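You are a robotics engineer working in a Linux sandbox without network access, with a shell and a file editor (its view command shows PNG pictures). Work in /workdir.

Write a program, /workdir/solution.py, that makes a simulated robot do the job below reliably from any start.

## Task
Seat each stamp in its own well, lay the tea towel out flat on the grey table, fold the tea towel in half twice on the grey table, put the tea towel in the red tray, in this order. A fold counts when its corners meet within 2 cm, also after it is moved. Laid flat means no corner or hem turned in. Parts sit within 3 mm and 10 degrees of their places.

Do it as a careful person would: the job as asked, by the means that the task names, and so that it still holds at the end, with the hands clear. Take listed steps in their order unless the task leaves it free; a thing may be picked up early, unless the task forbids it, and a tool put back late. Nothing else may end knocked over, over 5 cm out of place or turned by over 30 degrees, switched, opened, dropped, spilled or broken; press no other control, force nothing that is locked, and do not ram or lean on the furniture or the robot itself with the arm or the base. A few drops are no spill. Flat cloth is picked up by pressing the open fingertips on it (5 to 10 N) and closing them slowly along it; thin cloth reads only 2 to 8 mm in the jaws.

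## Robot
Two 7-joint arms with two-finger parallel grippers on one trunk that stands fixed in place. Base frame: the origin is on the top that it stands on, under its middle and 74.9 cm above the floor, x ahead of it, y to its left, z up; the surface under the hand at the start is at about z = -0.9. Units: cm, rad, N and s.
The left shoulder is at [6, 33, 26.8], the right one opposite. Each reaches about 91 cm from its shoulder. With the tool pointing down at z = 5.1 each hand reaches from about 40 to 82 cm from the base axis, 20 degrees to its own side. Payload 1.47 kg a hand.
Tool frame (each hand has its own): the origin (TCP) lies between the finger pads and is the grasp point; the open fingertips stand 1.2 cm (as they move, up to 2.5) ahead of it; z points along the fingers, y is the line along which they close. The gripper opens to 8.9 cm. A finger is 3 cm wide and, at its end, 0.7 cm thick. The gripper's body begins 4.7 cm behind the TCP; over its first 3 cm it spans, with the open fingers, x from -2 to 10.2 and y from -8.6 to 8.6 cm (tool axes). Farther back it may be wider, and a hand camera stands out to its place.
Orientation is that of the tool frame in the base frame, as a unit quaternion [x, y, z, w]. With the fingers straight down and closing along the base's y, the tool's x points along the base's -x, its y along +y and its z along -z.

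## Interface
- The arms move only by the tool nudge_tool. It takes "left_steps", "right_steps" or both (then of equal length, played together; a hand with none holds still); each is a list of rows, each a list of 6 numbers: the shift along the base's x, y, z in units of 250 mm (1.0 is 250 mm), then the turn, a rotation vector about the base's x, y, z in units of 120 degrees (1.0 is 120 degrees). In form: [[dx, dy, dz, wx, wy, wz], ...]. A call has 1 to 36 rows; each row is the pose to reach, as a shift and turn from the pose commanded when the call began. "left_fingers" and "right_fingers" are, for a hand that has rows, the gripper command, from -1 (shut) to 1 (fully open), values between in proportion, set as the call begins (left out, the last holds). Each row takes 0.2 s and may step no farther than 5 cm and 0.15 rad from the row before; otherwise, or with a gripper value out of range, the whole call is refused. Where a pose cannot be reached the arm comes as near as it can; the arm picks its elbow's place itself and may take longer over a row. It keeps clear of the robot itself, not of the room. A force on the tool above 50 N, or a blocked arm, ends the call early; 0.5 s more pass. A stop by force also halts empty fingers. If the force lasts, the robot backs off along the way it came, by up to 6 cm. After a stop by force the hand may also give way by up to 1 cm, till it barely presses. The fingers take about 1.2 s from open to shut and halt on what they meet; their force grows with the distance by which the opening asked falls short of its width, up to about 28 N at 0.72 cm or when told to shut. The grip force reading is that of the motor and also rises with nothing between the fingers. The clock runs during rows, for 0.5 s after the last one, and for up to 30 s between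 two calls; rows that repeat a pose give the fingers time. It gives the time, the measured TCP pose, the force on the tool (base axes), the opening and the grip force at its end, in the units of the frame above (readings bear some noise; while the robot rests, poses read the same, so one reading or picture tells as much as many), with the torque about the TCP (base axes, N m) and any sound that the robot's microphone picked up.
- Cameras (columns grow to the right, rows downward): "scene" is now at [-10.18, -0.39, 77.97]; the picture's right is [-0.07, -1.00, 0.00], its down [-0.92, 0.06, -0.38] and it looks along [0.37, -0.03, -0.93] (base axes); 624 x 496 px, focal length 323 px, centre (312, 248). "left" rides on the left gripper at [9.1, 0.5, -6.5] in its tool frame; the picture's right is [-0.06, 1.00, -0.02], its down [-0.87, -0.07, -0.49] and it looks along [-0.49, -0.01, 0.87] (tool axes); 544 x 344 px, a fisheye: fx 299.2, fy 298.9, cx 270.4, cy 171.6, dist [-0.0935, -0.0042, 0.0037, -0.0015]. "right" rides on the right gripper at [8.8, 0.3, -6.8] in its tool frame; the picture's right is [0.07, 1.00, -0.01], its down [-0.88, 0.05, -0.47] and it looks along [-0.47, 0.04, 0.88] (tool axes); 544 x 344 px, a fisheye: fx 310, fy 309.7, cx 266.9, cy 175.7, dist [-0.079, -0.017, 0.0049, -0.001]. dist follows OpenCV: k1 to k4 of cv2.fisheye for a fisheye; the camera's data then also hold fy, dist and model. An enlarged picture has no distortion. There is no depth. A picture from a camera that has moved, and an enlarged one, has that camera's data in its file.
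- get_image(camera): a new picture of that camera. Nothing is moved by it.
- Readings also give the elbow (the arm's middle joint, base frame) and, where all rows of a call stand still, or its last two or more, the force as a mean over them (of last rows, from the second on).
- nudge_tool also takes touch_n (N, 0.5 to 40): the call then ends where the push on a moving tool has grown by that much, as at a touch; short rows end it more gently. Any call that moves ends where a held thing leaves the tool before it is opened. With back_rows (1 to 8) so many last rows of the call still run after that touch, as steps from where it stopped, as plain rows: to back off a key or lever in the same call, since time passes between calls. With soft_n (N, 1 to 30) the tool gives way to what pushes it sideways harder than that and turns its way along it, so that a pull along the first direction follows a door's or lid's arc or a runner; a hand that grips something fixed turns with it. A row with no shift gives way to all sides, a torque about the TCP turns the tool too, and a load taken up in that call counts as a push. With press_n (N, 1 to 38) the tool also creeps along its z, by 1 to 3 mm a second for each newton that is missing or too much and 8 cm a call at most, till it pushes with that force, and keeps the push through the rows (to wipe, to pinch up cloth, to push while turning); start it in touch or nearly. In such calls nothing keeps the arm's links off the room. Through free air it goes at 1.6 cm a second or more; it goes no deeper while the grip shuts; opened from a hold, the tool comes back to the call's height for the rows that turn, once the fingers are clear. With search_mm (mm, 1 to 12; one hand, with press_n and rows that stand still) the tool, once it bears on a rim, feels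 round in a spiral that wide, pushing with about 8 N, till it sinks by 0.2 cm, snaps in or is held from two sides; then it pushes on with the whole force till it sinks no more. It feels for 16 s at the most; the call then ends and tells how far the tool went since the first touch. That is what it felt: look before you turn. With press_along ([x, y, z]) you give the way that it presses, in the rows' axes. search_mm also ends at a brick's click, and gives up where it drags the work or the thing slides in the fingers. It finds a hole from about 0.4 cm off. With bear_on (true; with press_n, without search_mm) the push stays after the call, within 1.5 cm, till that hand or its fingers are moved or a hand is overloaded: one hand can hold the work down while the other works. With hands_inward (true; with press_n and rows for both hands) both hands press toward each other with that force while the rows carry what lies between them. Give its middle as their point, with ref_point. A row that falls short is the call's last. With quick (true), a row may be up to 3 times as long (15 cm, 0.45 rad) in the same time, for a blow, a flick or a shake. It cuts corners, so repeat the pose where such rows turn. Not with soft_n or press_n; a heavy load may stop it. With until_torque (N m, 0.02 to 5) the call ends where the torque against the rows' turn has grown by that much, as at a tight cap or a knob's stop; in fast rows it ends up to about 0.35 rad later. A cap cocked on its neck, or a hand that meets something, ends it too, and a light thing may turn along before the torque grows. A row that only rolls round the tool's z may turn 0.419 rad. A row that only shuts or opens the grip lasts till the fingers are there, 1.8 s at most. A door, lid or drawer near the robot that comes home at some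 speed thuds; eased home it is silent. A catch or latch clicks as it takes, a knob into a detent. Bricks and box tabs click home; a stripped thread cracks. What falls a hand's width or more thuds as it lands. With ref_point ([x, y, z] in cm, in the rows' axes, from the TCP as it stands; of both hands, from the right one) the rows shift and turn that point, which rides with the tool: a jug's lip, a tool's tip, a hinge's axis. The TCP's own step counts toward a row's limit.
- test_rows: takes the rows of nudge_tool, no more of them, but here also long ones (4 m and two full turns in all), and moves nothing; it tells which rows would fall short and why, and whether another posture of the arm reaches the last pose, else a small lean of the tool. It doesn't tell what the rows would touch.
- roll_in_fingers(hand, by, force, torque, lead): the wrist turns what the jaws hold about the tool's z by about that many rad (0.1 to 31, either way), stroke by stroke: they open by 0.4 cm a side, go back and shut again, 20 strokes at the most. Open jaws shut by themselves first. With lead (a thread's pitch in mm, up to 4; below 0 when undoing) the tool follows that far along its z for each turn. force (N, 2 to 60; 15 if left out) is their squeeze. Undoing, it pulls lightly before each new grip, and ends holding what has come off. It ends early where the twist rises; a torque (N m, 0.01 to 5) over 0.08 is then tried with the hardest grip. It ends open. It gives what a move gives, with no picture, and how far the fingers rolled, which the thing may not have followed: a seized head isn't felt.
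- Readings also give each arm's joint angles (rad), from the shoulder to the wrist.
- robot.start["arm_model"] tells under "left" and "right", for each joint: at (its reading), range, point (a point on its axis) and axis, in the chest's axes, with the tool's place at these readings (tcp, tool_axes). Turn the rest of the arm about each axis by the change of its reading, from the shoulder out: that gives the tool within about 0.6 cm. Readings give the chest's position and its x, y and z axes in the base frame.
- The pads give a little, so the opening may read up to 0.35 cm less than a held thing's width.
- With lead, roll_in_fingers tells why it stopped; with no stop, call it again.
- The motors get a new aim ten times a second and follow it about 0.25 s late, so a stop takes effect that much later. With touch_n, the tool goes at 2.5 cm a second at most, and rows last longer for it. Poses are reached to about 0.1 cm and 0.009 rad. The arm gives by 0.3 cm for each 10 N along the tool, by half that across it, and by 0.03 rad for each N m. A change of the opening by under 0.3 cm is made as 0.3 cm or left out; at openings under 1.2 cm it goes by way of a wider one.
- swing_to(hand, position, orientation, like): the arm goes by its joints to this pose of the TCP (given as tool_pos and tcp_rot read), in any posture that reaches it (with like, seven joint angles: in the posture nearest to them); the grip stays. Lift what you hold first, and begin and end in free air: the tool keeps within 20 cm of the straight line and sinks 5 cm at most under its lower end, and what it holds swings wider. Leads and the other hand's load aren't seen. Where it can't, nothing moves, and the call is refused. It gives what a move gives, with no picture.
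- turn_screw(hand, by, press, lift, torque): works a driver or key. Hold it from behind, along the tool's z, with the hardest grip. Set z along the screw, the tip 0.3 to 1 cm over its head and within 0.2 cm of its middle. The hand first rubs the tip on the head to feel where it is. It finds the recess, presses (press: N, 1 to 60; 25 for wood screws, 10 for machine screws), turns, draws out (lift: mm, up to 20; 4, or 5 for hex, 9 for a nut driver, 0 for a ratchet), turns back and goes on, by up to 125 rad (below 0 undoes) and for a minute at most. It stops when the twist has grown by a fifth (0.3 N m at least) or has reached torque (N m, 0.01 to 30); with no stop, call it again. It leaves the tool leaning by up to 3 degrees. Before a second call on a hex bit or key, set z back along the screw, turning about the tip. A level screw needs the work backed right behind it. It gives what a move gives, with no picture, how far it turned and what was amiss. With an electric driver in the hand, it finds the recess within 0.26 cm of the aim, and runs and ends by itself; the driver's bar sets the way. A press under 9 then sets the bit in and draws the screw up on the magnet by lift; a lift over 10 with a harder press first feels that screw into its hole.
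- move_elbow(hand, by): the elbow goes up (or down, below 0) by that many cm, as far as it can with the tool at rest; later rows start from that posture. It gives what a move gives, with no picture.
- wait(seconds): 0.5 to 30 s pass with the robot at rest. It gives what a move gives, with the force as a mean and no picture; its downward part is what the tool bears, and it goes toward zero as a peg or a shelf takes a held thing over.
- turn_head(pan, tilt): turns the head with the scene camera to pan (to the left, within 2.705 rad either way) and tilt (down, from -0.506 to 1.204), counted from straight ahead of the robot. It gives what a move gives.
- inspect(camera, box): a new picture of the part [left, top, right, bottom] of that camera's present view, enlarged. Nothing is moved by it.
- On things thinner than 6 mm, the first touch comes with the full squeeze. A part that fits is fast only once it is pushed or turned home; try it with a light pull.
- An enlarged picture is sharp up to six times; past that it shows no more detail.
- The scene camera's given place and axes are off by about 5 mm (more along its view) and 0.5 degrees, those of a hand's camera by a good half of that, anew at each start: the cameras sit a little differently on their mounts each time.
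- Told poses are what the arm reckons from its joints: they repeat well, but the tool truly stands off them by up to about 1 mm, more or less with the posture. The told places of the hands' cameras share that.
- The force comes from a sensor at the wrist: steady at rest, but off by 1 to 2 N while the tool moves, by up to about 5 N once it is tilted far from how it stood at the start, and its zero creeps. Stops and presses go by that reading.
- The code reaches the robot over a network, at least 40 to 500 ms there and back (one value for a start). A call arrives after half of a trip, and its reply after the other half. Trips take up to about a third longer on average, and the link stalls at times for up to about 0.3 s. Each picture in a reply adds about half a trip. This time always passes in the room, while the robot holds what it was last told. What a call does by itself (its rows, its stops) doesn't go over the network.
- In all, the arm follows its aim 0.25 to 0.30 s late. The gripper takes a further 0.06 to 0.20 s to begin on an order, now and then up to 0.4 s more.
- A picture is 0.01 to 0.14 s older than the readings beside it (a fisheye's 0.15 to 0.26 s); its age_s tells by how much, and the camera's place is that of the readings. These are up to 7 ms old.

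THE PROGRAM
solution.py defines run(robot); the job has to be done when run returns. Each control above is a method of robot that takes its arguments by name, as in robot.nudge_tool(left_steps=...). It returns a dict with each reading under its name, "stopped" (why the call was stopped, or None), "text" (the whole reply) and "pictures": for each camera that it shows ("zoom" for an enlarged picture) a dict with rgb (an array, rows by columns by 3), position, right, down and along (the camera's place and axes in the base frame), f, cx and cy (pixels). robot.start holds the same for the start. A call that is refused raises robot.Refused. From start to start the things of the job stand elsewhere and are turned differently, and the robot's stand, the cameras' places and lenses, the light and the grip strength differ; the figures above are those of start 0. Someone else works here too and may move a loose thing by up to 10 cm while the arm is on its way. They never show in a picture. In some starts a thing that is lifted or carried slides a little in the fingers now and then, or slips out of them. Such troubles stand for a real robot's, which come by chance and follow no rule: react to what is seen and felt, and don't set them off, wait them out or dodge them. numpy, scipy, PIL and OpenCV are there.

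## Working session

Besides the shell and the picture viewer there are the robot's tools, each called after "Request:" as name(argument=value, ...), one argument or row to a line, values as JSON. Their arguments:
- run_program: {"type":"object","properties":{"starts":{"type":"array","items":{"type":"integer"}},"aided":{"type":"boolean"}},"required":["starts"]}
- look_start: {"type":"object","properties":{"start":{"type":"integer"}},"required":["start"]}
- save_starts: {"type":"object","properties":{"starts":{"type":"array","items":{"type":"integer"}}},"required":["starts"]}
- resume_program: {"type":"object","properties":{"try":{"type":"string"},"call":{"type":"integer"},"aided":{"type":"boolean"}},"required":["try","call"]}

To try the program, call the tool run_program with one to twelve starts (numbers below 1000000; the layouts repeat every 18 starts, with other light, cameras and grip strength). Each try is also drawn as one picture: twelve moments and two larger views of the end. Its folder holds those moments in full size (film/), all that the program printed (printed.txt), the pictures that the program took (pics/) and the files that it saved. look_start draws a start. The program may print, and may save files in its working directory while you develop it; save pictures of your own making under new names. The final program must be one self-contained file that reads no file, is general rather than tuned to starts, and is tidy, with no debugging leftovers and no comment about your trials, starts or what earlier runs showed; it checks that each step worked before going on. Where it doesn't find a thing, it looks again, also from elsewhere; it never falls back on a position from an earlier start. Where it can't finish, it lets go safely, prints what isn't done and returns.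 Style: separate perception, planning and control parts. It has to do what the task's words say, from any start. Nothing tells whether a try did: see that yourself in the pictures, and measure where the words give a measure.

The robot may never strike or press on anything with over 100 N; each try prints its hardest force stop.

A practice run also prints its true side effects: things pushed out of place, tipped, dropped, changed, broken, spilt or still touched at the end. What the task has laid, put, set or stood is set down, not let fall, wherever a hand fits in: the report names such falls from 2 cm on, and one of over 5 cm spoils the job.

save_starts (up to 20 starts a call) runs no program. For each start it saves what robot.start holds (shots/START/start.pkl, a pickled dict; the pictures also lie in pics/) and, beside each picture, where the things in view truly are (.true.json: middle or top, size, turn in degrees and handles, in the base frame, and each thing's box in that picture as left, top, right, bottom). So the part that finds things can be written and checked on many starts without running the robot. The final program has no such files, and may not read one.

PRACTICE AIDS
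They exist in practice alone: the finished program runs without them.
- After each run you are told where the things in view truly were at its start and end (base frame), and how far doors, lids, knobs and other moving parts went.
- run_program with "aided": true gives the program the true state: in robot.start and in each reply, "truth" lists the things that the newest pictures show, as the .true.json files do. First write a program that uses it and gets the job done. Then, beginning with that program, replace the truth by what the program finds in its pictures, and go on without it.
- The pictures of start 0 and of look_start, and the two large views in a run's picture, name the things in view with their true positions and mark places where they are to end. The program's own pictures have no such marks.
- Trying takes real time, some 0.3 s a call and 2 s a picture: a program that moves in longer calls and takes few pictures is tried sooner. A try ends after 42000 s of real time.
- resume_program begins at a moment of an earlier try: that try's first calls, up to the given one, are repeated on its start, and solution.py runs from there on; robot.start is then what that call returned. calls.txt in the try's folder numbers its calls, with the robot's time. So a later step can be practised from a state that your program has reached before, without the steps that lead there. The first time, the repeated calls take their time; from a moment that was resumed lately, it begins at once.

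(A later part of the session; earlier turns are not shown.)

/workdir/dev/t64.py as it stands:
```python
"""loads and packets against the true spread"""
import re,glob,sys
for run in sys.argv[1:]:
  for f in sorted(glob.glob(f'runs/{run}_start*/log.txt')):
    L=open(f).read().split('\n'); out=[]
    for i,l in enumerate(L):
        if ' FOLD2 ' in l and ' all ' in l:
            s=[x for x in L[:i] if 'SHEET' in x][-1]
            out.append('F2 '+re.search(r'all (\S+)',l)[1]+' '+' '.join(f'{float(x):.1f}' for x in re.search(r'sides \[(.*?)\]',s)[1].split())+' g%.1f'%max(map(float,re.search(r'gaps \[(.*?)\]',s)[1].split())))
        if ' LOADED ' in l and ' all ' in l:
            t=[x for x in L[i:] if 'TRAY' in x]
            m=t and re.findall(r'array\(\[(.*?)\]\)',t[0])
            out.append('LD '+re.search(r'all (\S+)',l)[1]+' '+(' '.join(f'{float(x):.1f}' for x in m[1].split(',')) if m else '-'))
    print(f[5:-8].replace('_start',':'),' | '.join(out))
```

Request:
run_program(
  starts=[108,109,110,111,112,113,114,115,116,117,118,119],
  aided=true,
)

```text
start 108: the program ran to its end; ended at 547 s after 337 calls; force stops 0; side effects: gift tray was pushed out of place; picture: runs/064_start108/film.png
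truly, at the start (base frame, cm): yellow star stamp middle [43.3, -37.0, 1.5], turned -107.0 degrees; green triangle stamp middle [55.4, -27.8, 0.9], turned 21.0 degrees; red round stamp middle [46.7, -48.6, 1.5], turned -44.0 degrees; blue square stamp middle [51.2, -38.5, 1.5], turned 173.0 degrees; teal hexagon stamp middle [43.4, -27.2, 1.2], turned -131.0 degrees; pink heart stamp middle [43.1, -43.0, 1.5], turned -142.0 degrees; tea towel middle [33.8, -5.0, 1.4], its own corners [[20.1, -6.8, -0.8], [34.8, -9.8, -0.8], [43.3, 0.2, -0.8], [29.3, -6.7, 5.5]], 21% lying open; grey table top [21.6, -2.6, -0.9], turned -93.0 degrees; red tray top [43.3, 22.5, -0.5], turned -76.0 degrees; wooden stamp holder middle [33.4, -36.2, 0.4], turned 75.0 degrees; grey project board middle [39.6, -37.8, -0.4], turned 75.0 degrees; red tray middle [43.3, 22.5, 0.6], turned 104.0 degrees
truly, at the end (base frame, cm): yellow star stamp middle [29.3, -40.2, 2.0], turned -141.0 degrees; green triangle stamp middle [30.1, -35.2, 2.0], turned 75.0 degrees; red round stamp middle [31.9, -30.4, 2.0], turned -47.0 degrees; blue square stamp middle [34.0, -41.5, 2.0], turned 165.0 degrees; teal hexagon stamp middle [35.4, -36.5, 2.0], turned -105.0 degrees; pink heart stamp middle [36.8, -31.7, 2.0], turned 74.0 degrees; tea towel middle [40.2, 0.2, -0.6], its own corners [[26.1, 23.0, -0.8], [23.3, -20.1, -0.7], [54.2, -22.0, -0.2], [57.0, 20.2, -0.8]], 97% lying open; grey table top [21.6, -2.6, -0.9], turned -93.0 degrees; red tray top [46.1, 41.0, -0.5], turned -93.0 degrees; red tray middle [46.1, 41.0, 0.6], turned 87.0 degrees; grey project board middle [39.3, -37.4, -0.4], turned 75.0 degrees; wooden stamp holder middle [32.9, -35.9, 0.4], turned 75.0 degrees

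start 109: the program ran to its end; ended at 943 s after 617 calls; force stops 0; side effects: none; picture: runs/064_start109/film.png
truly, at the start (base frame, cm): yellow star stamp middle [42.1, -38.3, 2.0], turned 102.0 degrees; green triangle stamp middle [56.6, -28.7, 1.4], turned -71.0 degrees; red round stamp middle [44.3, -45.3, 2.0], turned 54.0 degrees; blue square stamp middle [47.6, -29.3, 2.0], turned 0.0 degrees; teal hexagon stamp middle [41.4, -30.6, 2.0], turned 18.0 degrees; pink heart stamp middle [54.4, -41.9, 2.0], turned 113.0 degrees; tea towel middle [36.3, 5.9, 1.3], its own corners [[22.9, 2.3, -0.5], [39.0, 1.6, -0.5], [46.1, 12.9, -0.5], [31.4, 5.8, 3.9]], 23% lying open; grey table top [19.7, -2.9, -0.6], turned -90.0 degrees; red tray top [38.5, 32.2, -0.2], turned -90.0 degrees; wooden stamp holder middle [32.7, -39.7, 1.1], turned 102.0 degrees; grey project board middle [39.2, -38.3, -0.1], turned 102.0 degrees
truly, at the end (base frame, cm): yellow star stamp middle [31.1, -46.0, 3.0], turned 102.0 degrees; green triangle stamp middle [30.2, -39.7, 3.0], turned -18.0 degrees; red round stamp middle [28.6, -34.7, 3.0], turned 62.0 degrees; blue square stamp middle [36.8, -44.6, 3.0], turned 13.0 degrees; teal hexagon stamp middle [35.6, -39.0, 3.0], turned 43.0 degrees; pink heart stamp middle [34.3, -33.4, 3.0], turned 103.0 degrees; tea towel middle [40.2, 32.2, 0.2], its own corners [[49.9, 24.9, 0.5], [50.5, 24.5, 0.0], [50.4, 24.6, 0.1], [50.0, 24.5, 0.3]], 26% lying open; grey table top [19.7, -2.9, -0.6], turned -90.0 degrees; red tray top [38.5, 32.3, -0.2], turned -90.0 degrees; red tray middle [38.5, 32.3, 0.8], turned 90.0 degrees; grey project board middle [39.2, -38.3, -0.1], turned 102.0 degrees; wooden stamp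 holder middle [32.8, -39.7, 1.1], turned 103.0 degrees
All steps are done.

start 110: the program ran to its end; ended at 972 s after 575 calls; force stops 0; side effects: none; picture: runs/064_start110/film.png
truly, at the start (base frame, cm): yellow star stamp middle [49.7, -34.0, 2.2], turned 21.0 degrees; green triangle stamp middle [58.6, -19.7, 1.9], turned 123.0 degrees; red round stamp middle [49.4, -40.4, 2.2], turned -21.0 degrees; blue square stamp middle [57.6, -31.6, 2.2], turned -57.0 degrees; teal hexagon stamp middle [51.3, -19.8, 1.9], turned -162.0 degrees; pink heart stamp middle [59.4, -39.6, 2.2], turned 71.0 degrees; tea towel middle [39.2, 2.0, 1.4], its own corners [[27.4, -6.5, -0.3], [43.1, -2.3, -0.3], [45.6, 11.1, -0.3], [32.5, 9.3, -0.1]], 27% lying open; grey table top [21.4, 0.0, -0.4], turned -84.0 degrees; red tray top [35.9, 33.0, 0.0], turned -75.0 degrees; wooden stamp holder middle [37.9, -35.3, 0.9], turned 105.0 degrees; grey project board middle [44.7, -33.5, 0.1], turned 105.0 degrees
truly, at the end (base frame, cm): yellow star stamp middle [36.6, -41.1, 2.8], turned 33.0 degrees; green triangle stamp middle [34.7, -36.1, 2.8], turned 104.0 degrees; red round stamp middle [33.8, -30.7, 2.8], turned -23.0 degrees; blue square stamp middle [41.8, -39.8, 2.8], turned -76.0 degrees; teal hexagon stamp middle [40.5, -34.5, 2.8], turned -135.0 degrees; pink heart stamp middle [39.2, -29.3, 2.8], turned 105.0 degrees; tea towel middle [37.4, 33.3, 0.5], its own corners [[48.6, 28.4, 0.9], [49.5, 29.1, 0.2], [49.2, 29.0, 0.3], [49.0, 28.9, 0.5]], 26% lying open; grey table top [21.4, 0.0, -0.4], turned -84.0 degrees; red tray top [35.8, 33.1, 0.0], turned -75.0 degrees; grey project board middle [44.7, -33.5, 0.1], turned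 105.0 degrees; wooden stamp holder middle [37.9, -35.3, 0.9], turned 105.0 degrees; red tray middle [35.8, 33.1, 1.0], turned 105.0 degrees
All steps are done.

start 111: the program ran to its end; ended at 515 s after 323 calls; force stops 0; side effects: gift tray was pushed out of place; picture: runs/064_start111/film.png
truly, at the start (base frame, cm): yellow star stamp middle [42.0, -31.4, 2.3], turned 24.0 degrees; green triangle stamp middle [45.5, -36.9, 2.3], turned -91.0 degrees; red round stamp middle [42.4, -50.4, 2.0], turned -88.0 degrees; blue square stamp middle [41.7, -42.7, 2.3], turned 169.0 degrees; teal hexagon stamp middle [51.8, -30.4, 2.3], turned -17.0 degrees; pink heart stamp middle [49.0, -47.4, 2.3], turned 177.0 degrees; tea towel middle [38.0, -3.7, 1.7], its own corners [[25.7, -9.8, -0.1], [41.3, -8.3, -0.1], [44.9, 5.1, -0.1], [31.4, 1.8, 0.3]], 26% lying open; grey table top [17.4, -5.0, -0.2], turned -89.0 degrees; red tray top [36.5, 29.9, 0.2], turned -86.0 degrees; wooden stamp holder middle [31.7, -38.5, 1.3], turned 89.0 degrees; grey project board middle [38.0, -38.6, 0.3], turned 89.0 degrees; red tray middle [36.5, 29.9, 1.3], turned 94.0 degrees
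truly, at the end (base frame, cm): yellow star stamp middle [28.2, -43.6, 3.0], turned 17.0 degrees; green triangle stamp middle [28.8, -37.8, 3.0], turned -32.0 degrees; red round stamp middle [28.5, -32.8, 3.0], turned -82.0 degrees; blue square stamp middle [33.8, -44.0, 3.2], turned 178.0 degrees; teal hexagon stamp middle [33.8, -38.5, 3.2], turned -32.0 degrees; pink heart stamp middle [34.1, -33.0, 3.2], turned 88.0 degrees; tea towel middle [35.1, -1.0, -0.1], its own corners [[20.3, 21.0, -0.1], [18.7, -22.1, -0.1], [49.8, -22.9, -0.1], [50.9, 19.7, -0.1]], 98% lying open; grey table top [17.4, -5.0, -0.2], turned -89.0 degrees; red tray top [40.1, 39.5, 0.2], turned -89.0 degrees; red tray middle [40.1, 39.5, 1.3], turned 91.0 degrees; grey project board middle [37.5, -38.6, 0.3], turned 88.0 degrees; wooden stamp holder middle [31.2, -38.4, 1.3], turned 88.0 degrees

start 112: the program ran to its end; ended at 506 s after 310 calls; force stops 0; side effects: gift tray was pushed out of place; picture: runs/064_start112/film.png
truly, at the start (base frame, cm): yellow star stamp middle [41.8, -48.9, 1.9], turned 172.0 degrees; green triangle stamp middle [41.2, -27.4, 2.3], turned 42.0 degrees; red round stamp middle [43.4, -41.4, 2.3], turned -165.0 degrees; blue square stamp middle [54.6, -38.5, 2.3], turned -65.0 degrees; teal hexagon stamp middle [54.2, -28.6, 2.3], turned -143.0 degrees; pink heart stamp middle [55.2, -47.7, 1.7], turned -115.0 degrees; tea towel middle [38.8, -6.3, 1.9], its own corners [[24.3, -9.8, 0.0], [41.5, -11.2, 0.0], [48.3, 0.5, 0.0], [35.0, -0.5, 0.1]], 23% lying open; grey table top [22.4, -1.8, -0.1], turned -94.0 degrees; red tray top [41.0, 23.9, 0.3], turned -87.0 degrees; wooden stamp holder middle [32.8, -37.4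, 1.2], turned 94.0 degrees; grey project board middle [40.0, -36.9, 0.4], turned 94.0 degrees; red tray middle [41.0, 23.9, 1.4], turned 93.0 degrees
truly, at the end (base frame, cm): yellow star stamp middle [30.2, -42.9, 2.9], turned 164.0 degrees; green triangle stamp middle [29.4, -37.6, 2.9], turned 93.0 degrees; red round stamp middle [29.7, -32.5, 2.9], turned -160.0 degrees; blue square stamp middle [35.2, -42.5, 2.9], turned -88.0 degrees; teal hexagon stamp middle [35.0, -37.4, 2.9], turned -148.0 degrees; pink heart stamp middle [34.8, -32.3, 2.9], turned 93.0 degrees; tea towel middle [41.7, -0.2, 0.0], its own corners [[27.3, 22.1, 0.0], [25.1, -20.8, 0.1], [55.1, -23.1, 0.2], [58.3, 19.9, 0.0]], 97% lying open; grey table top [22.4, -1.8, -0.1], turned -94.0 degrees; red tray top [47.7, 38.8, 0.3], turned -93.0 degrees; red tray middle [47.7, 38.8, 1.4], turned 87.0 degrees; grey project board middle [40.0, -36.9, 0.4], turned 94.0 degrees; wooden stamp holder middle [32.5, -37.5, 1.2], turned 92.0 degrees

start 113: the program ran to its end; ended at 1069 s after 587 calls; force stops 0; side effects: none; picture: runs/064_start113/film.png
truly, at the start (base frame, cm): yellow star stamp middle [42.9, -33.9, 1.7], turned 98.0 degrees; green triangle stamp middle [46.4, -44.1, 1.7], turned -27.0 degrees; red round stamp middle [44.5, -38.9, 1.7], turned 155.0 degrees; blue square stamp middle [51.3, -44.1, 1.7], turned 30.0 degrees; teal hexagon stamp middle [52.2, -35.2, 1.7], turned 96.0 degrees; pink heart stamp middle [54.3, -46.7, 1.7], turned -57.0 degrees; tea towel middle [31.9, -6.5, 0.9], its own corners [[17.9, -12.1, -0.9], [33.5, -11.4, -0.8], [42.2, 0.8, -0.9], [24.5, -0.9, -0.7]], 26% lying open; grey table top [18.4, -6.3, -0.9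], turned -90.0 degrees; red tray top [38.6, 23.5, -0.5], turned -103.0 degrees; wooden stamp holder middle [31.3, -43.0, 0.8], turned 105.0 degrees; grey project board middle [38.4, -41.1, -0.4], turned 105.0 degrees; red tray middle [38.6, 23.5, 0.6], turned 77.0 degrees
truly, at the end (base frame, cm): yellow star stamp middle [30.6, -49.8, 2.7], turned 107.0 degrees; green triangle stamp middle [29.0, -43.6, 2.7], turned -12.0 degrees; red round stamp middle [27.2, -38.7, 2.7], turned 152.0 degrees; blue square stamp middle [36.1, -47.9, 2.7], turned 17.0 degrees; teal hexagon stamp middle [34.4, -42.6, 2.7], turned 107.0 degrees; pink heart stamp middle [32.9, -37.1, 2.7], turned 108.0 degrees; tea towel middle [41.9, 22.9, 0.1], its own corners [[49.7, 13.3, 1.2], [50.0, 13.1, -0.4], [50.0, 13.2, -0.2], [49.9, 13.7, 0.1]], 26% lying open; grey table top [18.4, -6.3, -0.9], turned -90.0 degrees; red tray top [38.7, 23.6, -0.5], turned -103.0 degrees; red tray middle [38.7, 23.6, 0.6], turned 77.0 degrees; grey project board middle [38.5, -41.1, -0.4], turned 105.0 degrees; wooden stamp holder middle [31.7, -43.4, 0.8], turned 107.0 degrees; dauber middle [44.9, 66.9, 1.7], turned -90.0 degrees
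All steps are done.

start 114: the program ran to its end; ended at 913 s after 618 calls; force stops 0; side effects: none; picture: runs/064_start114/film.png
truly, at the start (base frame, cm): yellow star stamp middle [47.5, -40.0, 1.9], turned -80.0 degrees; green triangle stamp middle [55.0, -26.3, 1.3], turned 37.0 degrees; red round stamp middle [44.9, -45.6, 1.9], turned 6.0 degrees; blue square stamp middle [44.5, -35.4, 1.9], turned -171.0 degrees; teal hexagon stamp middle [42.0, -25.0, 1.3], turned -167.0 degrees; pink heart stamp middle [54.6, -47.6, 1.3], turned -46.0 degrees; tea towel middle [36.6, 2.1, 1.5], its own corners [[22.9, -2.1, -0.5], [39.3, -3.5, -0.5], [46.2, 9.2, -0.5], [30.8, 5.6, -0.5]], 24% lying open; grey table top [21.7, -0.2, -0.6], turned -93.0 degrees; red tray top [41.6, 27.7, -0.2], turned -78.0 degrees; grey project board middle [39.9, -36.3, 0.0], turned 80.0 degrees; wooden stamp holder middle [33.4, -35.4, 1.1], turned 80.0 degrees; red tray middle [41.6, 27.7, 0.9], turned 102.0 degrees
truly, at the end (base frame, cm): yellow star stamp middle [30.2, -39.9, 2.9], turned -64.0 degrees; green triangle stamp middle [30.4, -34.9, 2.9], turned 80.0 degrees; red round stamp middle [31.9, -29.8, 2.9], turned 4.0 degrees; blue square stamp middle [35.1, -41.0, 2.9], turned 170.0 degrees; teal hexagon stamp middle [36.0, -35.9, 2.9], turned -160.0 degrees; pink heart stamp middle [37.0, -30.7, 2.9], turned 80.0 degrees; tea towel middle [44.1, 29.1, 0.4], its own corners [[55.7, 23.9, 0.9], [54.7, 22.8, 0.0], [55.6, 23.0, 0.3], [55.8, 24.6, 0.8]], 26% lying open; grey table top [21.7, -0.2, -0.6], turned -93.0 degrees; red tray top [41.4, 27.8, -0.2], turned -78.0 degrees; red tray middle [41.4, 27.8, 0.9], turned 102.0 degrees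; grey project board middle [40.0, -36.3, 0.0], turned 80.0 degrees; wooden stamp holder middle [33.5, -35.4, 1.1], turned 80.0 degrees
All steps are done.

start 115: the program ran to its end; ended at 990 s after 616 calls; force stops 0; side effects: none; picture: runs/064_start115/film.png
truly, at the start (base frame, cm): yellow star stamp middle [44.3, -30.9, 1.7], turned -177.0 degrees; green triangle stamp middle [55.9, -26.2, 1.0], turned 146.0 degrees; red round stamp middle [43.6, -37.9, 1.7], turned -130.0 degrees; blue square stamp middle [54.2, -35.8, 1.7], turned 77.0 degrees; teal hexagon stamp middle [44.0, -42.8, 1.7], turned 8.0 degrees; pink heart stamp middle [51.0, -41.9, 1.7], turned 76.0 degrees; tea towel middle [31.4, -1.1, 1.5], its own corners [[18.7, -6.5, -0.7], [34.2, -5.1, -0.7], [39.2, 7.2, -0.7], [26.7, 3.7, -0.7]], 20% lying open; grey table top [20.1, -3.5, -0.8], turned -87.0 degrees; red tray top [39.9, 23.5, -0.4], turned -104.0 degrees; wooden stamp holder middle [33.4, -39.0, 0.5], turned 98.0 degrees; grey project board middle [40.4, -38.0, -0.2], turned 98.0 degrees
truly, at the end (base frame, cm): yellow star stamp middle [31.7, -44.6, 2.2], turned 169.0 degrees; green triangle stamp middle [30.6, -39.5, 2.2], turned 98.0 degrees; red round stamp middle [30.4, -34.3, 2.2], turned -131.0 degrees; blue square stamp middle [36.7, -43.7, 2.2], turned 97.0 degrees; teal hexagon stamp middle [36.0, -38.7, 2.2], turned -22.0 degrees; pink heart stamp middle [35.4, -33.6, 2.2], turned 96.0 degrees; tea towel middle [41.9, 23.2, 0.0], its own corners [[49.7, 13.7, 1.0], [50.6, 13.1, -0.2], [50.3, 13.4, 0.4], [49.8, 14.1, 0.7]], 26% lying open; grey table top [20.1, -3.5, -0.8], turned -87.0 degrees; red tray top [40.1, 23.7,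 -0.4], turned -103.0 degrees; red tray middle [40.1, 23.7, 0.6], turned 77.0 degrees; grey project board middle [40.5, -38.1, -0.2], turned 98.0 degrees; wooden stamp holder middle [33.5, -39.0, 0.5], turned 98.0 degrees
All steps are done.

start 116: the program ran to its end; ended at 883 s after 600 calls; force stops 0; side effects: none; picture: runs/064_start116/film.png
truly, at the start (base frame, cm): yellow star stamp middle [42.7, -35.4, 2.4], turned 15.0 degrees; green triangle stamp middle [50.7, -36.9, 2.4], turned -59.0 degrees; red round stamp middle [40.7, -50.2, 2.4], turned 71.0 degrees; blue square stamp middle [52.8, -48.7, 2.4], turned -66.0 degrees; teal hexagon stamp middle [52.9, -41.2, 2.4], turned -31.0 degrees; pink heart stamp middle [42.9, -42.4, 2.4], turned 65.0 degrees; tea towel middle [35.5, -10.5, 1.9], its own corners [[22.3, -14.1, -0.1], [34.6, -16.2, 0.0], [44.3, -2.9, -0.1], [31.0, -3.8, 0.0]], 21% lying open; grey table top [21.2, -6.4, -0.2], turned -93.0 degrees; red tray top [42.2, 23.5, 0.2], turned -103.0 degrees; wooden stamp holder middle [32.5, -41.5, 1.5], turned 87.0 degrees; grey project board middle [39.6, -41.9, 0.3], turned 87.0 degrees; red tray middle [42.2, 23.5, 1.2], turned 77.0 degrees
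truly, at the end (base frame, cm): yellow star stamp middle [29.5, -46.8, 3.4], turned 15.0 degrees; green triangle stamp middle [30.1, -40.9, 3.4], turned -32.0 degrees; red round stamp middle [29.9, -35.7, 3.4], turned 68.0 degrees; blue square stamp middle [35.1, -47.3, 3.4], turned -93.0 degrees; teal hexagon stamp middle [35.4, -41.7, 3.4], turned -33.0 degrees; pink heart stamp middle [35.7, -36.0, 3.4], turned 88.0 degrees; tea towel middle [43.6, 23.0, 0.8], its own corners [[52.3, 13.7, 1.1], [51.2, 13.5, 0.4], [52.4, 13.2, 0.4], [52.3, 14.2, 0.7]], 26% lying open; grey table top [21.2, -6.4, -0.2], turned -93.0 degrees; red tray top [41.9, 23.4, 0.2], turned -102.0 degrees; red tray middle [41.9, 23.4, 1.2], turned 78.0 degrees; grey project board middle [39.7, -41.9, 0.3], turned 87.0 degrees; wooden stamp holder middle [32.6, -41.5, 1.5], turned 87.0 degrees; dauber middle [52.4, 64.9, 2.5], turned -93.0 degrees
All steps are done.

start 117: the program ran to its end; ended at 667 s after 384 calls; force stops 1, the hardest at 50 N; side effects: gift tray was pushed out of place; picture: runs/064_start117/film.png
truly, at the start (base frame, cm): yellow star stamp middle [48.2, -24.7, 2.1], turned 135.0 degrees; green triangle stamp middle [41.2, -26.3, 2.1], turned -85.0 degrees; red round stamp middle [41.3, -38.6, 2.1], turned -21.0 degrees; blue square stamp middle [48.0, -33.7, 2.1], turned 98.0 degrees; teal hexagon stamp middle [44.2, -20.2, 1.9], turned 154.0 degrees; pink heart stamp middle [51.8, -38.6, 2.1], turned 177.0 degrees; tea towel middle [40.8, 6.3, 1.6], its own corners [[27.7, 0.5, -0.3], [43.6, 2.3, -0.3], [49.1, 14.1, -0.3], [34.0, 6.7, 1.8]], 21% lying open; grey table top [19.3, 3.1, -0.4], turned -90.0 degrees; red tray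 top [42.4, 31.9, 0.0], turned -87.0 degrees; grey project board middle [38.2, -31.7, 0.2], turned 92.0 degrees; wooden stamp holder middle [31.3, -31.9, 1.0], turned 92.0 degrees
truly, at the end (base frame, cm): yellow star stamp middle [27.5, -36.7, 2.7], turned 162.0 degrees; green triangle stamp middle [27.6, -30.7, 2.7], turned -30.0 degrees; red round stamp middle [27.5, -25.9, 2.7], turned -21.0 degrees; blue square stamp middle [32.8, -36.5, 2.7], turned 90.0 degrees; teal hexagon stamp middle [32.8, -31.2, 2.7], turned 150.0 degrees; pink heart stamp middle [32.8, -25.8, 2.7], turned 90.0 degrees; tea towel middle [37.8, 3.7, -0.1], its own corners [[22.4, 25.1, -0.3], [22.1, -17.3, -0.3], [52.6, -17.1, -0.3], [53.4, 24.3, -0.3]], 95% lying open; grey table top [19.3, 3.1, -0.4], turned -90.0 degrees; red tray top [42.4, 43.6, 0.0], turned -90.0 degrees; grey project board middle [37.0, -31.2, 0.2], turned 90.0 degrees; wooden stamp holder middle [30.1, -31.2, 1.0], turned 90.0 degrees; red tray middle [42.4, 43.6, 1.1], turned 90.0 degrees

start 118: the program ran to its end; ended at 819 s after 563 calls; force stops 0; side effects: none; picture: runs/064_start118/film.png
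truly, at the start (base frame, cm): yellow star stamp middle [60.6, -44.5, 1.6], turned 72.0 degrees; green triangle stamp middle [60.0, -30.2, 1.6], turned -23.0 degrees; red round stamp middle [51.4, -46.2, 1.6], turned -124.0 degrees; blue square stamp middle [57.8, -39.1, 1.6], turned -34.0 degrees; teal hexagon stamp middle [52.4, -29.2, 1.6], turned -177.0 degrees; pink heart stamp middle [49.3, -36.0, 1.6], turned 121.0 degrees; tea towel middle [38.3, -5.8, 1.1], its own corners [[25.5, -11.7, -0.7], [41.1, -10.2, -0.7], [46.4, 2.0, -0.7], [30.9, -7.3, 2.4]], 23% lying open; grey table top [23.0, -2.7, -0.8], turned -86.0 degrees; red tray top [43.1, 31.4, -0.4], turned -85.0 degrees; wooden stamp holder middle [38.4, -35.7, 0.4], turned 86.0 degrees; grey project board middle [45.7, -36.2, -0.3], turned 86.0 degrees
truly, at the end (base frame, cm): yellow star stamp middle [35.5, -40.7, 2.1], turned 87.0 degrees; green triangle stamp middle [36.3, -35.0, 2.1], turned -33.0 degrees; red round stamp middle [36.3, -30.4, 2.1], turned -122.0 degrees; blue square stamp middle [40.8, -40.9, 2.1], turned -3.0 degrees; teal hexagon stamp middle [41.0, -35.9, 2.1], turned -153.0 degrees; pink heart stamp middle [41.5, -30.7, 2.1], turned 86.0 degrees; tea towel middle [45.8, 31.6, -0.1], its own corners [[56.7, 25.2, 0.1], [56.2, 24.5, -0.2], [55.9, 24.4, -0.1], [56.5, 25.5, -0.1]], 26% lying open; grey table top [23.0, -2.7, -0.8], turned -86.0 degrees; red tray top [43.0, 31.6, -0.4], turned -85.0 degrees; red tray middle [43.0, 31.6, 0.8], turned 95.0 degrees; grey project board middle [45.7, -36.2, -0.3], turned 86.0 degrees; wooden stamp holder middle [38.6, -35.7, 0.4], turned 87.0 degrees
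All steps are done.

start 119: the program ran to its end; ended at 550 s after 320 calls; force stops 0; side effects: gift tray was pushed out of place; picture: runs/064_start119/film.png
truly, at the start (base frame, cm): yellow star stamp middle [49.7, -28.1, 1.8], turned -87.0 degrees; green triangle stamp middle [57.1, -26.5, 1.2], turned -95.0 degrees; red round stamp middle [53.4, -33.3, 1.8], turned -140.0 degrees; blue square stamp middle [58.0, -39.8, 1.5], turned -6.0 degrees; teal hexagon stamp middle [45.0, -46.0, 1.8], turned -116.0 degrees; pink heart stamp middle [52.8, -46.5, 1.8], turned -138.0 degrees; tea towel middle [40.4, 1.9, 1.1], its own corners [[26.6, -3.9, -0.8], [42.4, -3.5, -0.8], [48.3, 9.5, -0.8], [38.3, 7.2, -0.8]], 24% lying open; grey table top [21.0, -2.4, -0.9], turned -89.0 degrees; red tray top [40.6, 27.5, -0.5], turned -88.0 degrees; grey project board middle [40.6, -37.6, -0.4], turned 97.0 degrees; wooden stamp holder middle [33.3, -38.5, 0.7], turned 97.0 degrees
truly, at the end (base frame, cm): yellow star stamp middle [31.5, -44.8, 2.7], turned -119.0 degrees; green triangle stamp middle [31.0, -39.4, 2.7], turned -143.0 degrees; red round stamp middle [29.8, -33.3, 2.7], turned -142.0 degrees; blue square stamp middle [37.0, -43.9, 2.5], turned 7.0 degrees; teal hexagon stamp middle [36.3, -38.2, 2.5], turned -143.0 degrees; pink heart stamp middle [35.7, -32.5, 2.5], turned 97.0 degrees; tea towel middle [39.8, -1.1, -0.7], its own corners [[24.2, 20.9, -0.8], [23.9, -22.2, -0.8], [55.4, -22.4, -0.7], [55.2, 19.3, 0.0]], 98% lying open; grey table top [21.0, -2.4, -0.9], turned -89.0 degrees; red tray top [44.0, 39.7, -0.5], turned -89.0 degrees; grey project board middle [40.6, -37.7, -0.4], turned 97.0 degrees;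 wooden stamp holder middle [33.4, -38.6, 0.7], turned 97.0 degrees; red tray middle [44.0, 39.7, 0.6], turned 91.0 degrees
```

```bash
cd /workdir; for s in 108 111 112 117 119; do echo == $s; tail -n 4 runs/064_start$s/log.txt | cut -c1-220; tail -n 3 runs/064_start$s/printed.txt | cut -c1-200; done; cat dev/full.py
```

```text
== 108
    if after: after(self, r, *a)
              ~~~~~^^^^^^^^^^^^^
TypeError: <lambda>() takes 4 positional arguments but 5 were given

== 111
    if after: after(self, r, *a)
              ~~~~~^^^^^^^^^^^^^
TypeError: <lambda>() takes 4 positional arguments but 5 were given

== 112
    if after: after(self, r, *a)
              ~~~~~^^^^^^^^^^^^^
TypeError: <lambda>() takes 4 positional arguments but 5 were given

== 117
    if after: after(self, r, *a)
              ~~~~~^^^^^^^^^^^^^
TypeError: <lambda>() takes 4 positional arguments but 5 were given

== 119
    if after: after(self, r, *a)
              ~~~~~^^^^^^^^^^^^^
TypeError: <lambda>() takes 4 positional arguments but 5 were given

# ---- logs for whole runs
def _sb(self, *a):
    Exception.__init__(self, *a); log("SETBACK", *a, [f.name for f in traceback.extract_stack()[-5:-1] if f.name != "g"])
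Setback.__init__ = _sb
def wrap_log(cls, name, after=None, before=None):
    f = getattr(cls, name)
    def g(self, *a, **k):
        _S["tag"] = name
        if before: before(self, *a)
        r = f(self, *a, **k)
        if after: after(self, r, *a)
        return r
    setattr(cls, name, g)
def aided(): return bool(_S["truth"])
def spread(s, tag):
    if not aided(): return log(tag)
    s.arms.call("get_image", camera="scene"); t = thing("tea towel"); C = np.array(t["own_corners"])
    log(tag, "d03 d12 d01 d32", [float(norm(C[i] - C[j]).round(1)) for i, j in ((0, 3), (1, 2), (0, 1), (3, 2))], "all", norm(C - C[:, None]).max().round(1), t["lies_open"], "C", C.tolist(), "yaw", round(s.bench.table.yaw, 3), "z", round(s.bench.z, 2))
def jaws(s, hands, tag, reach=8, ahead=2.0):
    _S["tag"] = tag
    if aided():
        for h in hands: s.cameras.look(h, s.arms.position(h) + ahead * s.arms.axes(h)[:, 2], reach)
def hands_log(s, hands): return [(h[0], (s.arms.position(h) + TIP * s.arms.axes(h)[:, 2]).round(2).tolist(), s.arms.opening(h), s.arms.squeeze(h)) for h in hands]
wrap_log(Bench, "get_to_know", lambda s, r: log("TABLE", round(s.z, 2), s.table))
wrap_log(Stamps, "_pick", lambda s, r, shape, *a: log("PICK", shape.name, s._held_face(r).centre, s.arms.opening("right")))
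wrap_log(Stamps, "_seat", lambda s, r, hold, well, *a: log("SEAT", r, s._held_face(hold).centre - well.centre))
def save_state(b):
    with open("state.pkl", "wb") as f: pickle.dump((tuple(b.table), tuple(b.board), b.z, b.cameras.errors, b.cameras.greys), f)
wrap_log(Stamps, "run", lambda s, r: log("STAMPS DONE"))
wrap_log(Stamps, "_measure_holder", lambda s, r: save_state(s.bench))
wrap_log(Towel, "look", lambda s, r, *a: log("LOOK", round(cv2.contourArea(r[0].astype(np.float32))), [(c.tip.round(1).tolist(), round(float(c.score), 2), c.hand[0]) for c in r[1] if c.score > 0.5]))
wrap_log(Towel, "measure", lambda s, r: log("SHEET", r.corners.astype(float).round(1).tolist(), "sides", r.sides, "skew", round(r.skew, 2), "gaps", r.gaps, "dent", round(r.dent, 2)))
wrap_log(Towel, "pinch", lambda s, r, hands: log("PINCH", r, hands_log(s, hands)))
wrap_log(Spreading, "_stretch", lambda s, r, *a: log("SPAN", round(r, 1)))
wrap_log(Spreading, "_iron", lambda s, r, sheet, c: log("BRUSH", c))
wrap_log(Spreading, "run", lambda s, r, *a: spread(s, "FLAT"))
wrap_log(Tray, "find", lambda s, r: log("TRAY", r.centre, r.size, round(np.degrees(r.yaw), 1), s.load and (s.load.centre - r.centre, s.load.size)))
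wrap_log(Tray, "put_back", lambda s, r: spread(s, "HOME"))
wrap_log(Folding, "_scoop", lambda s, r, *a: (log("SCOOP", hands_log(s, HANDS)), spread(s, "scooped"), _S.get("pics") and jaws(s, HANDS, "scooped")), lambda s, sc: log("LEAN", round(sc.lean, 2)))
def seen_log(s, r, stage, expected, end):
    yaw = s.bench.table.yaw
    if len(r) < 2: log("HOVER failed", end, list(r))
    C = np.array(thing("tea towel")["own_corners"])[:, :2] if aided() else np.zeros((0, 2))
    log("SEEN", end, [(turned(r[h] - expected[h], -yaw).round(1).tolist(), [turned(c - r[h], -yaw).round(1).tolist() for c in C if norm(c - r[h]) < 5]) for h in r])
wrap_log(Folding, "_corners_seen", seen_log)
wrap_log(Folding, "_release", lambda s, r, *a: (spread(s, "released"), jaws(s, HANDS, "released", 8, 7)), lambda s, *a: (log("FEET", hands_log(s, HANDS)), spread(s, "placed"), jaws(s, HANDS, "placed")))
if hasattr(Folding, "_lay_lip"): wrap_log(Folding, "_lay_lip", lambda s, r, *a: spread(s, "laid"))
wrap_log(Folding, "first_fold", lambda s, r, *a: spread(s, "FOLD1"))
wrap_log(Folding, "second_fold", lambda s, r, *a: spread(s, "FOLD2"))
wrap_log(Folding, "_check_load", None, lambda s: spread(s, "LOADED"))
_run0 = run
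def run(robot):
    try: _run0(robot); log("END")
    except Exception as e: log("END", repr(e), traceback.format_exc()[-700:])
wrap_log(Stamps, "_measure_other_camera", lambda s, r, *a: log("CAMS", {k: v.round(3).tolist() for k, v in s.cameras.errors.items()}))
```

```bash
cd /workdir; grep -h STOP runs/064_start117/log.txt | cut -c1-220; grep -h "FORCED\|FOLD\|LOADED" runs/064_start114/log.txt | cut -c1-220; python3 dev/t64.py 064 2>&1 | tail -n 30
```

```text
[401 t=602] FOLD1 d03 d12 d01 d32 [1.1, 2.4, 42.0, 42.5] all 42.5 0.48 C [[32.5, 24.7, -0.5], [31.6, -17.3, -0.4], [31.9, -17.7, 1.9], [33.6, 24.7, -0.3]] yaw -0.05 z -0.57
[480 t=715] FOLD2 d03 d12 d01 d32 [0.8, 0.7, 1.8, 1.6] all 2.1 0.26 C [[21.2, 9.7, 0.5], [22.6, 10.4, -0.3], [21.9, 10.4, -0.1], [21.1, 9.0, 0.2]] yaw -0.05 z -0.57
[531 t=795] FORCED scoop failure
[585 t=873] LOADED d03 d12 d01 d32 [0.8, 0.9, 1.7, 1.7] all 2.3 0.25 C [[53.7, 16.8, 0.9], [52.5, 16.0, 0.0], [53.4, 16.0, 0.3], [54.0, 17.5, 0.8]] yaw -0.05 z -0.57
064:108 
064:109 F2 0.8 21.7 15.6 22.1 16.0 g0.4 | LD 0.9 21.9 15.8
064:110 F2 1.2 21.5 15.5 21.9 16.0 g0.4 | LD 1.4 21.9 15.9
064:111 
064:112 
064:113 F2 1.7 21.5 15.5 21.7 16.3 g0.5 | LD 1.6 21.9 16.2
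064:114 F2 2.1 21.8 16.6 21.4 16.0 g0.8 | LD 2.3 22.1 16.2
064:115 F2 1.4 21.5 16.1 21.4 16.1 g0.4 | LD 1.6 21.9 16.1
064:116 F2 1.1 21.9 15.7 22.1 16.5 g0.5 | LD 1.4 22.1 15.9
064:117 
064:118 F2 0.7 21.6 15.9 21.6 15.7 g0.6 | LD 1.3 21.6 15.9
064:119 
```

```bash
cd /workdir; sed -i 's/lambda s, r, sheet, c: log("BRUSH", c))/lambda s, r, sheet, *a: log("BRUSH", *a))/' dev/full.py; grep -n "FLAT" -A22 runs/064_start114/log.txt | cut -c1-260; grep -n -i "stop\|force" runs/064_start117/calls.txt | head -5 | cut -c1-250; ls runs/064_start117 | head -20
```

```text
30:[322 t=493] FLAT d03 d12 d01 d32 [30.5, 31.4, 42.7, 42.5] all 53.2 0.96 C [[26.9, 23.6, -0.5], [23.9, -19.0, -0.5], [55.2, -21.5, -0.5], [57.3, 20.9, 0.2]] yaw -0.05 z -0.57
31-[333 t=511] SHEET [[61.6, 22.0], [30.6, 24.0], [28.4, -18.7], [59.3, -20.4]] sides [31.   42.81 30.91 42.54] skew -0.42 gaps [0.4  0.36 0.52 0.06] dent 0.41
32-[340 t=523] SEEN 1 [([-0.5, 0.4], [[-0.0, -0.4]]), ([-0.2, -0.4], [[0.4, 0.7]])]
33-[342 t=525] LEAN 0.45
34-[351 t=537]   SHORT left [63.55 20.84  3.15] None at [63.45 20.85  2.53] -1.61 shift shut_and_lift
35-[351 t=537]   SHORT right [ 61.56 -19.34   3.1 ] None at [ 61.44 -19.47   2.48] 1.52 shift shut_and_lift
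36-[351 t=537] SCOOP [('l', [62.34, 20.89, 0.24], 0.19, 8.4), ('r', [60.33, -19.41, 0.18], 0.19, 28.4)]
37-[352 t=537] scooped d03 d12 d01 d32 [29.5, 29.7, 42.6, 42.3] all 52.4 0.94 C [[33.9, 24.3, -0.5], [31.7, -18.2, -0.5], [61.2, -20.4, 2.1], [63.2, 21.9, 2.0]] yaw -0.05 z -0.57
38-[358 t=546] SEEN -1 [([-0.6, 0.7], [[0.3, -0.5]]), ([-0.5, 0.6], [[0.1, 0.3]])]
39-[363 t=551] SEEN -1 [([-0.7, 0.1], [[-0.2, -0.1], [3.7, 0.2]]), ([0.0, 0.4], [[-0.2, 0.2], [3.0, -0.8]])]
40-[364 t=552] FEET [('l', [35.98, 23.96, 0.44], 0.19, 9.0), ('r', [34.64, -17.37, 0.44], 0.19, 27.9)]
41-[365 t=552] placed d03 d12 d01 d32 [4.7, 4.3, 42.0, 43.3] all 43.3 0.48 C [[32.3, 24.7, -0.5], [31.6, -17.3, -0.3], [34.6, -18.3, 2.6], [36.0, 25.0, 2.4]] yaw -0.05 z -0.57
42-[372 t=558] released d03 d12 d01 d32 [1.1, 2.3, 42.1, 42.5] all 42.5 0.48 C [[32.4, 24.7, -0.5], [31.6, -17.4, -0.4], [31.9, -17.7, 1.9], [33.5, 24.7, -0.3]] yaw -0.05 z -0.57
43-[385 t=572] laid d03 d12 d01 d32 [1.0, 2.3, 42.0, 42.4] all 42.5 0.48 C [[32.5, 24.7, -0.5], [31.6, -17.3, -0.4], [31.8, -17.7, 1.9], [33.5, 24.6, -0.3]] yaw -0.05 z -0.57
44-[390 t=581] SHEET [[48.7, 25.0], [33.7, 24.7], [31.7, -18.3], [47.7, -18.8]] sides [15.05 43.02 16.02 43.77] skew 0.72 gaps [0.85 0.09 0.12 0.96] dent 0.62
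45-[400 t=602] SHEET [[48.7, 24.7], [33.7, 25.0], [31.7, -18.3], [47.8, -18.7]] sides [14.94 43.33 16.08 43.39] skew 0.32 gaps [0.94 0.1  0.04 0.88] dent 0.56
46-[401 t=602] FOLD1 d03 d12 d01 d32 [1.1, 2.4, 42.0, 42.5] all 42.5 0.48 C [[32.5, 24.7, -0.5], [31.6, -17.3, -0.4], [31.9, -17.7, 1.9], [33.6, 24.7, -0.3]] yaw -0.05 z -0.57
47-[413 t=629] SHEET [[60.6, 7.1], [17.5, 9.4], [16.6, -6.0], [59.8, -8.3]] sides [43.09 15.46 43.26 15.37] skew -0.03 gaps [0.05 0.15 0.65 0.85] dent 0.52
48-[419 t=638] SEEN 1 [([0.2, 0.8], [[-0.2, 0.1], [-0.4, -1.0]]), ([0.1, 0.5], [])]
49-[421 t=641] LEAN 0.41
50-[431 t=655]   SHORT left [62.77  6.31  3.31] None at [62.65  6.39  2.71] 1.54 shift shut_and_lift
51-[431 t=655]   SHORT right [62.1  -6.49  3.32] None at [62.04 -6.76  2.56] -1.64 shift shut_and_lift
52-[431 t=655] SCOOP [('l', [61.62, 6.16, 0.39], 0.27, 28.5), ('r', [61.04, -6.39, 0.24], 0.32, 3.0)]
calls.txt
film
film.png
log.txt
moves.pkl
pics
printed.txt
solution.py
state.pkl
views.pkl
```

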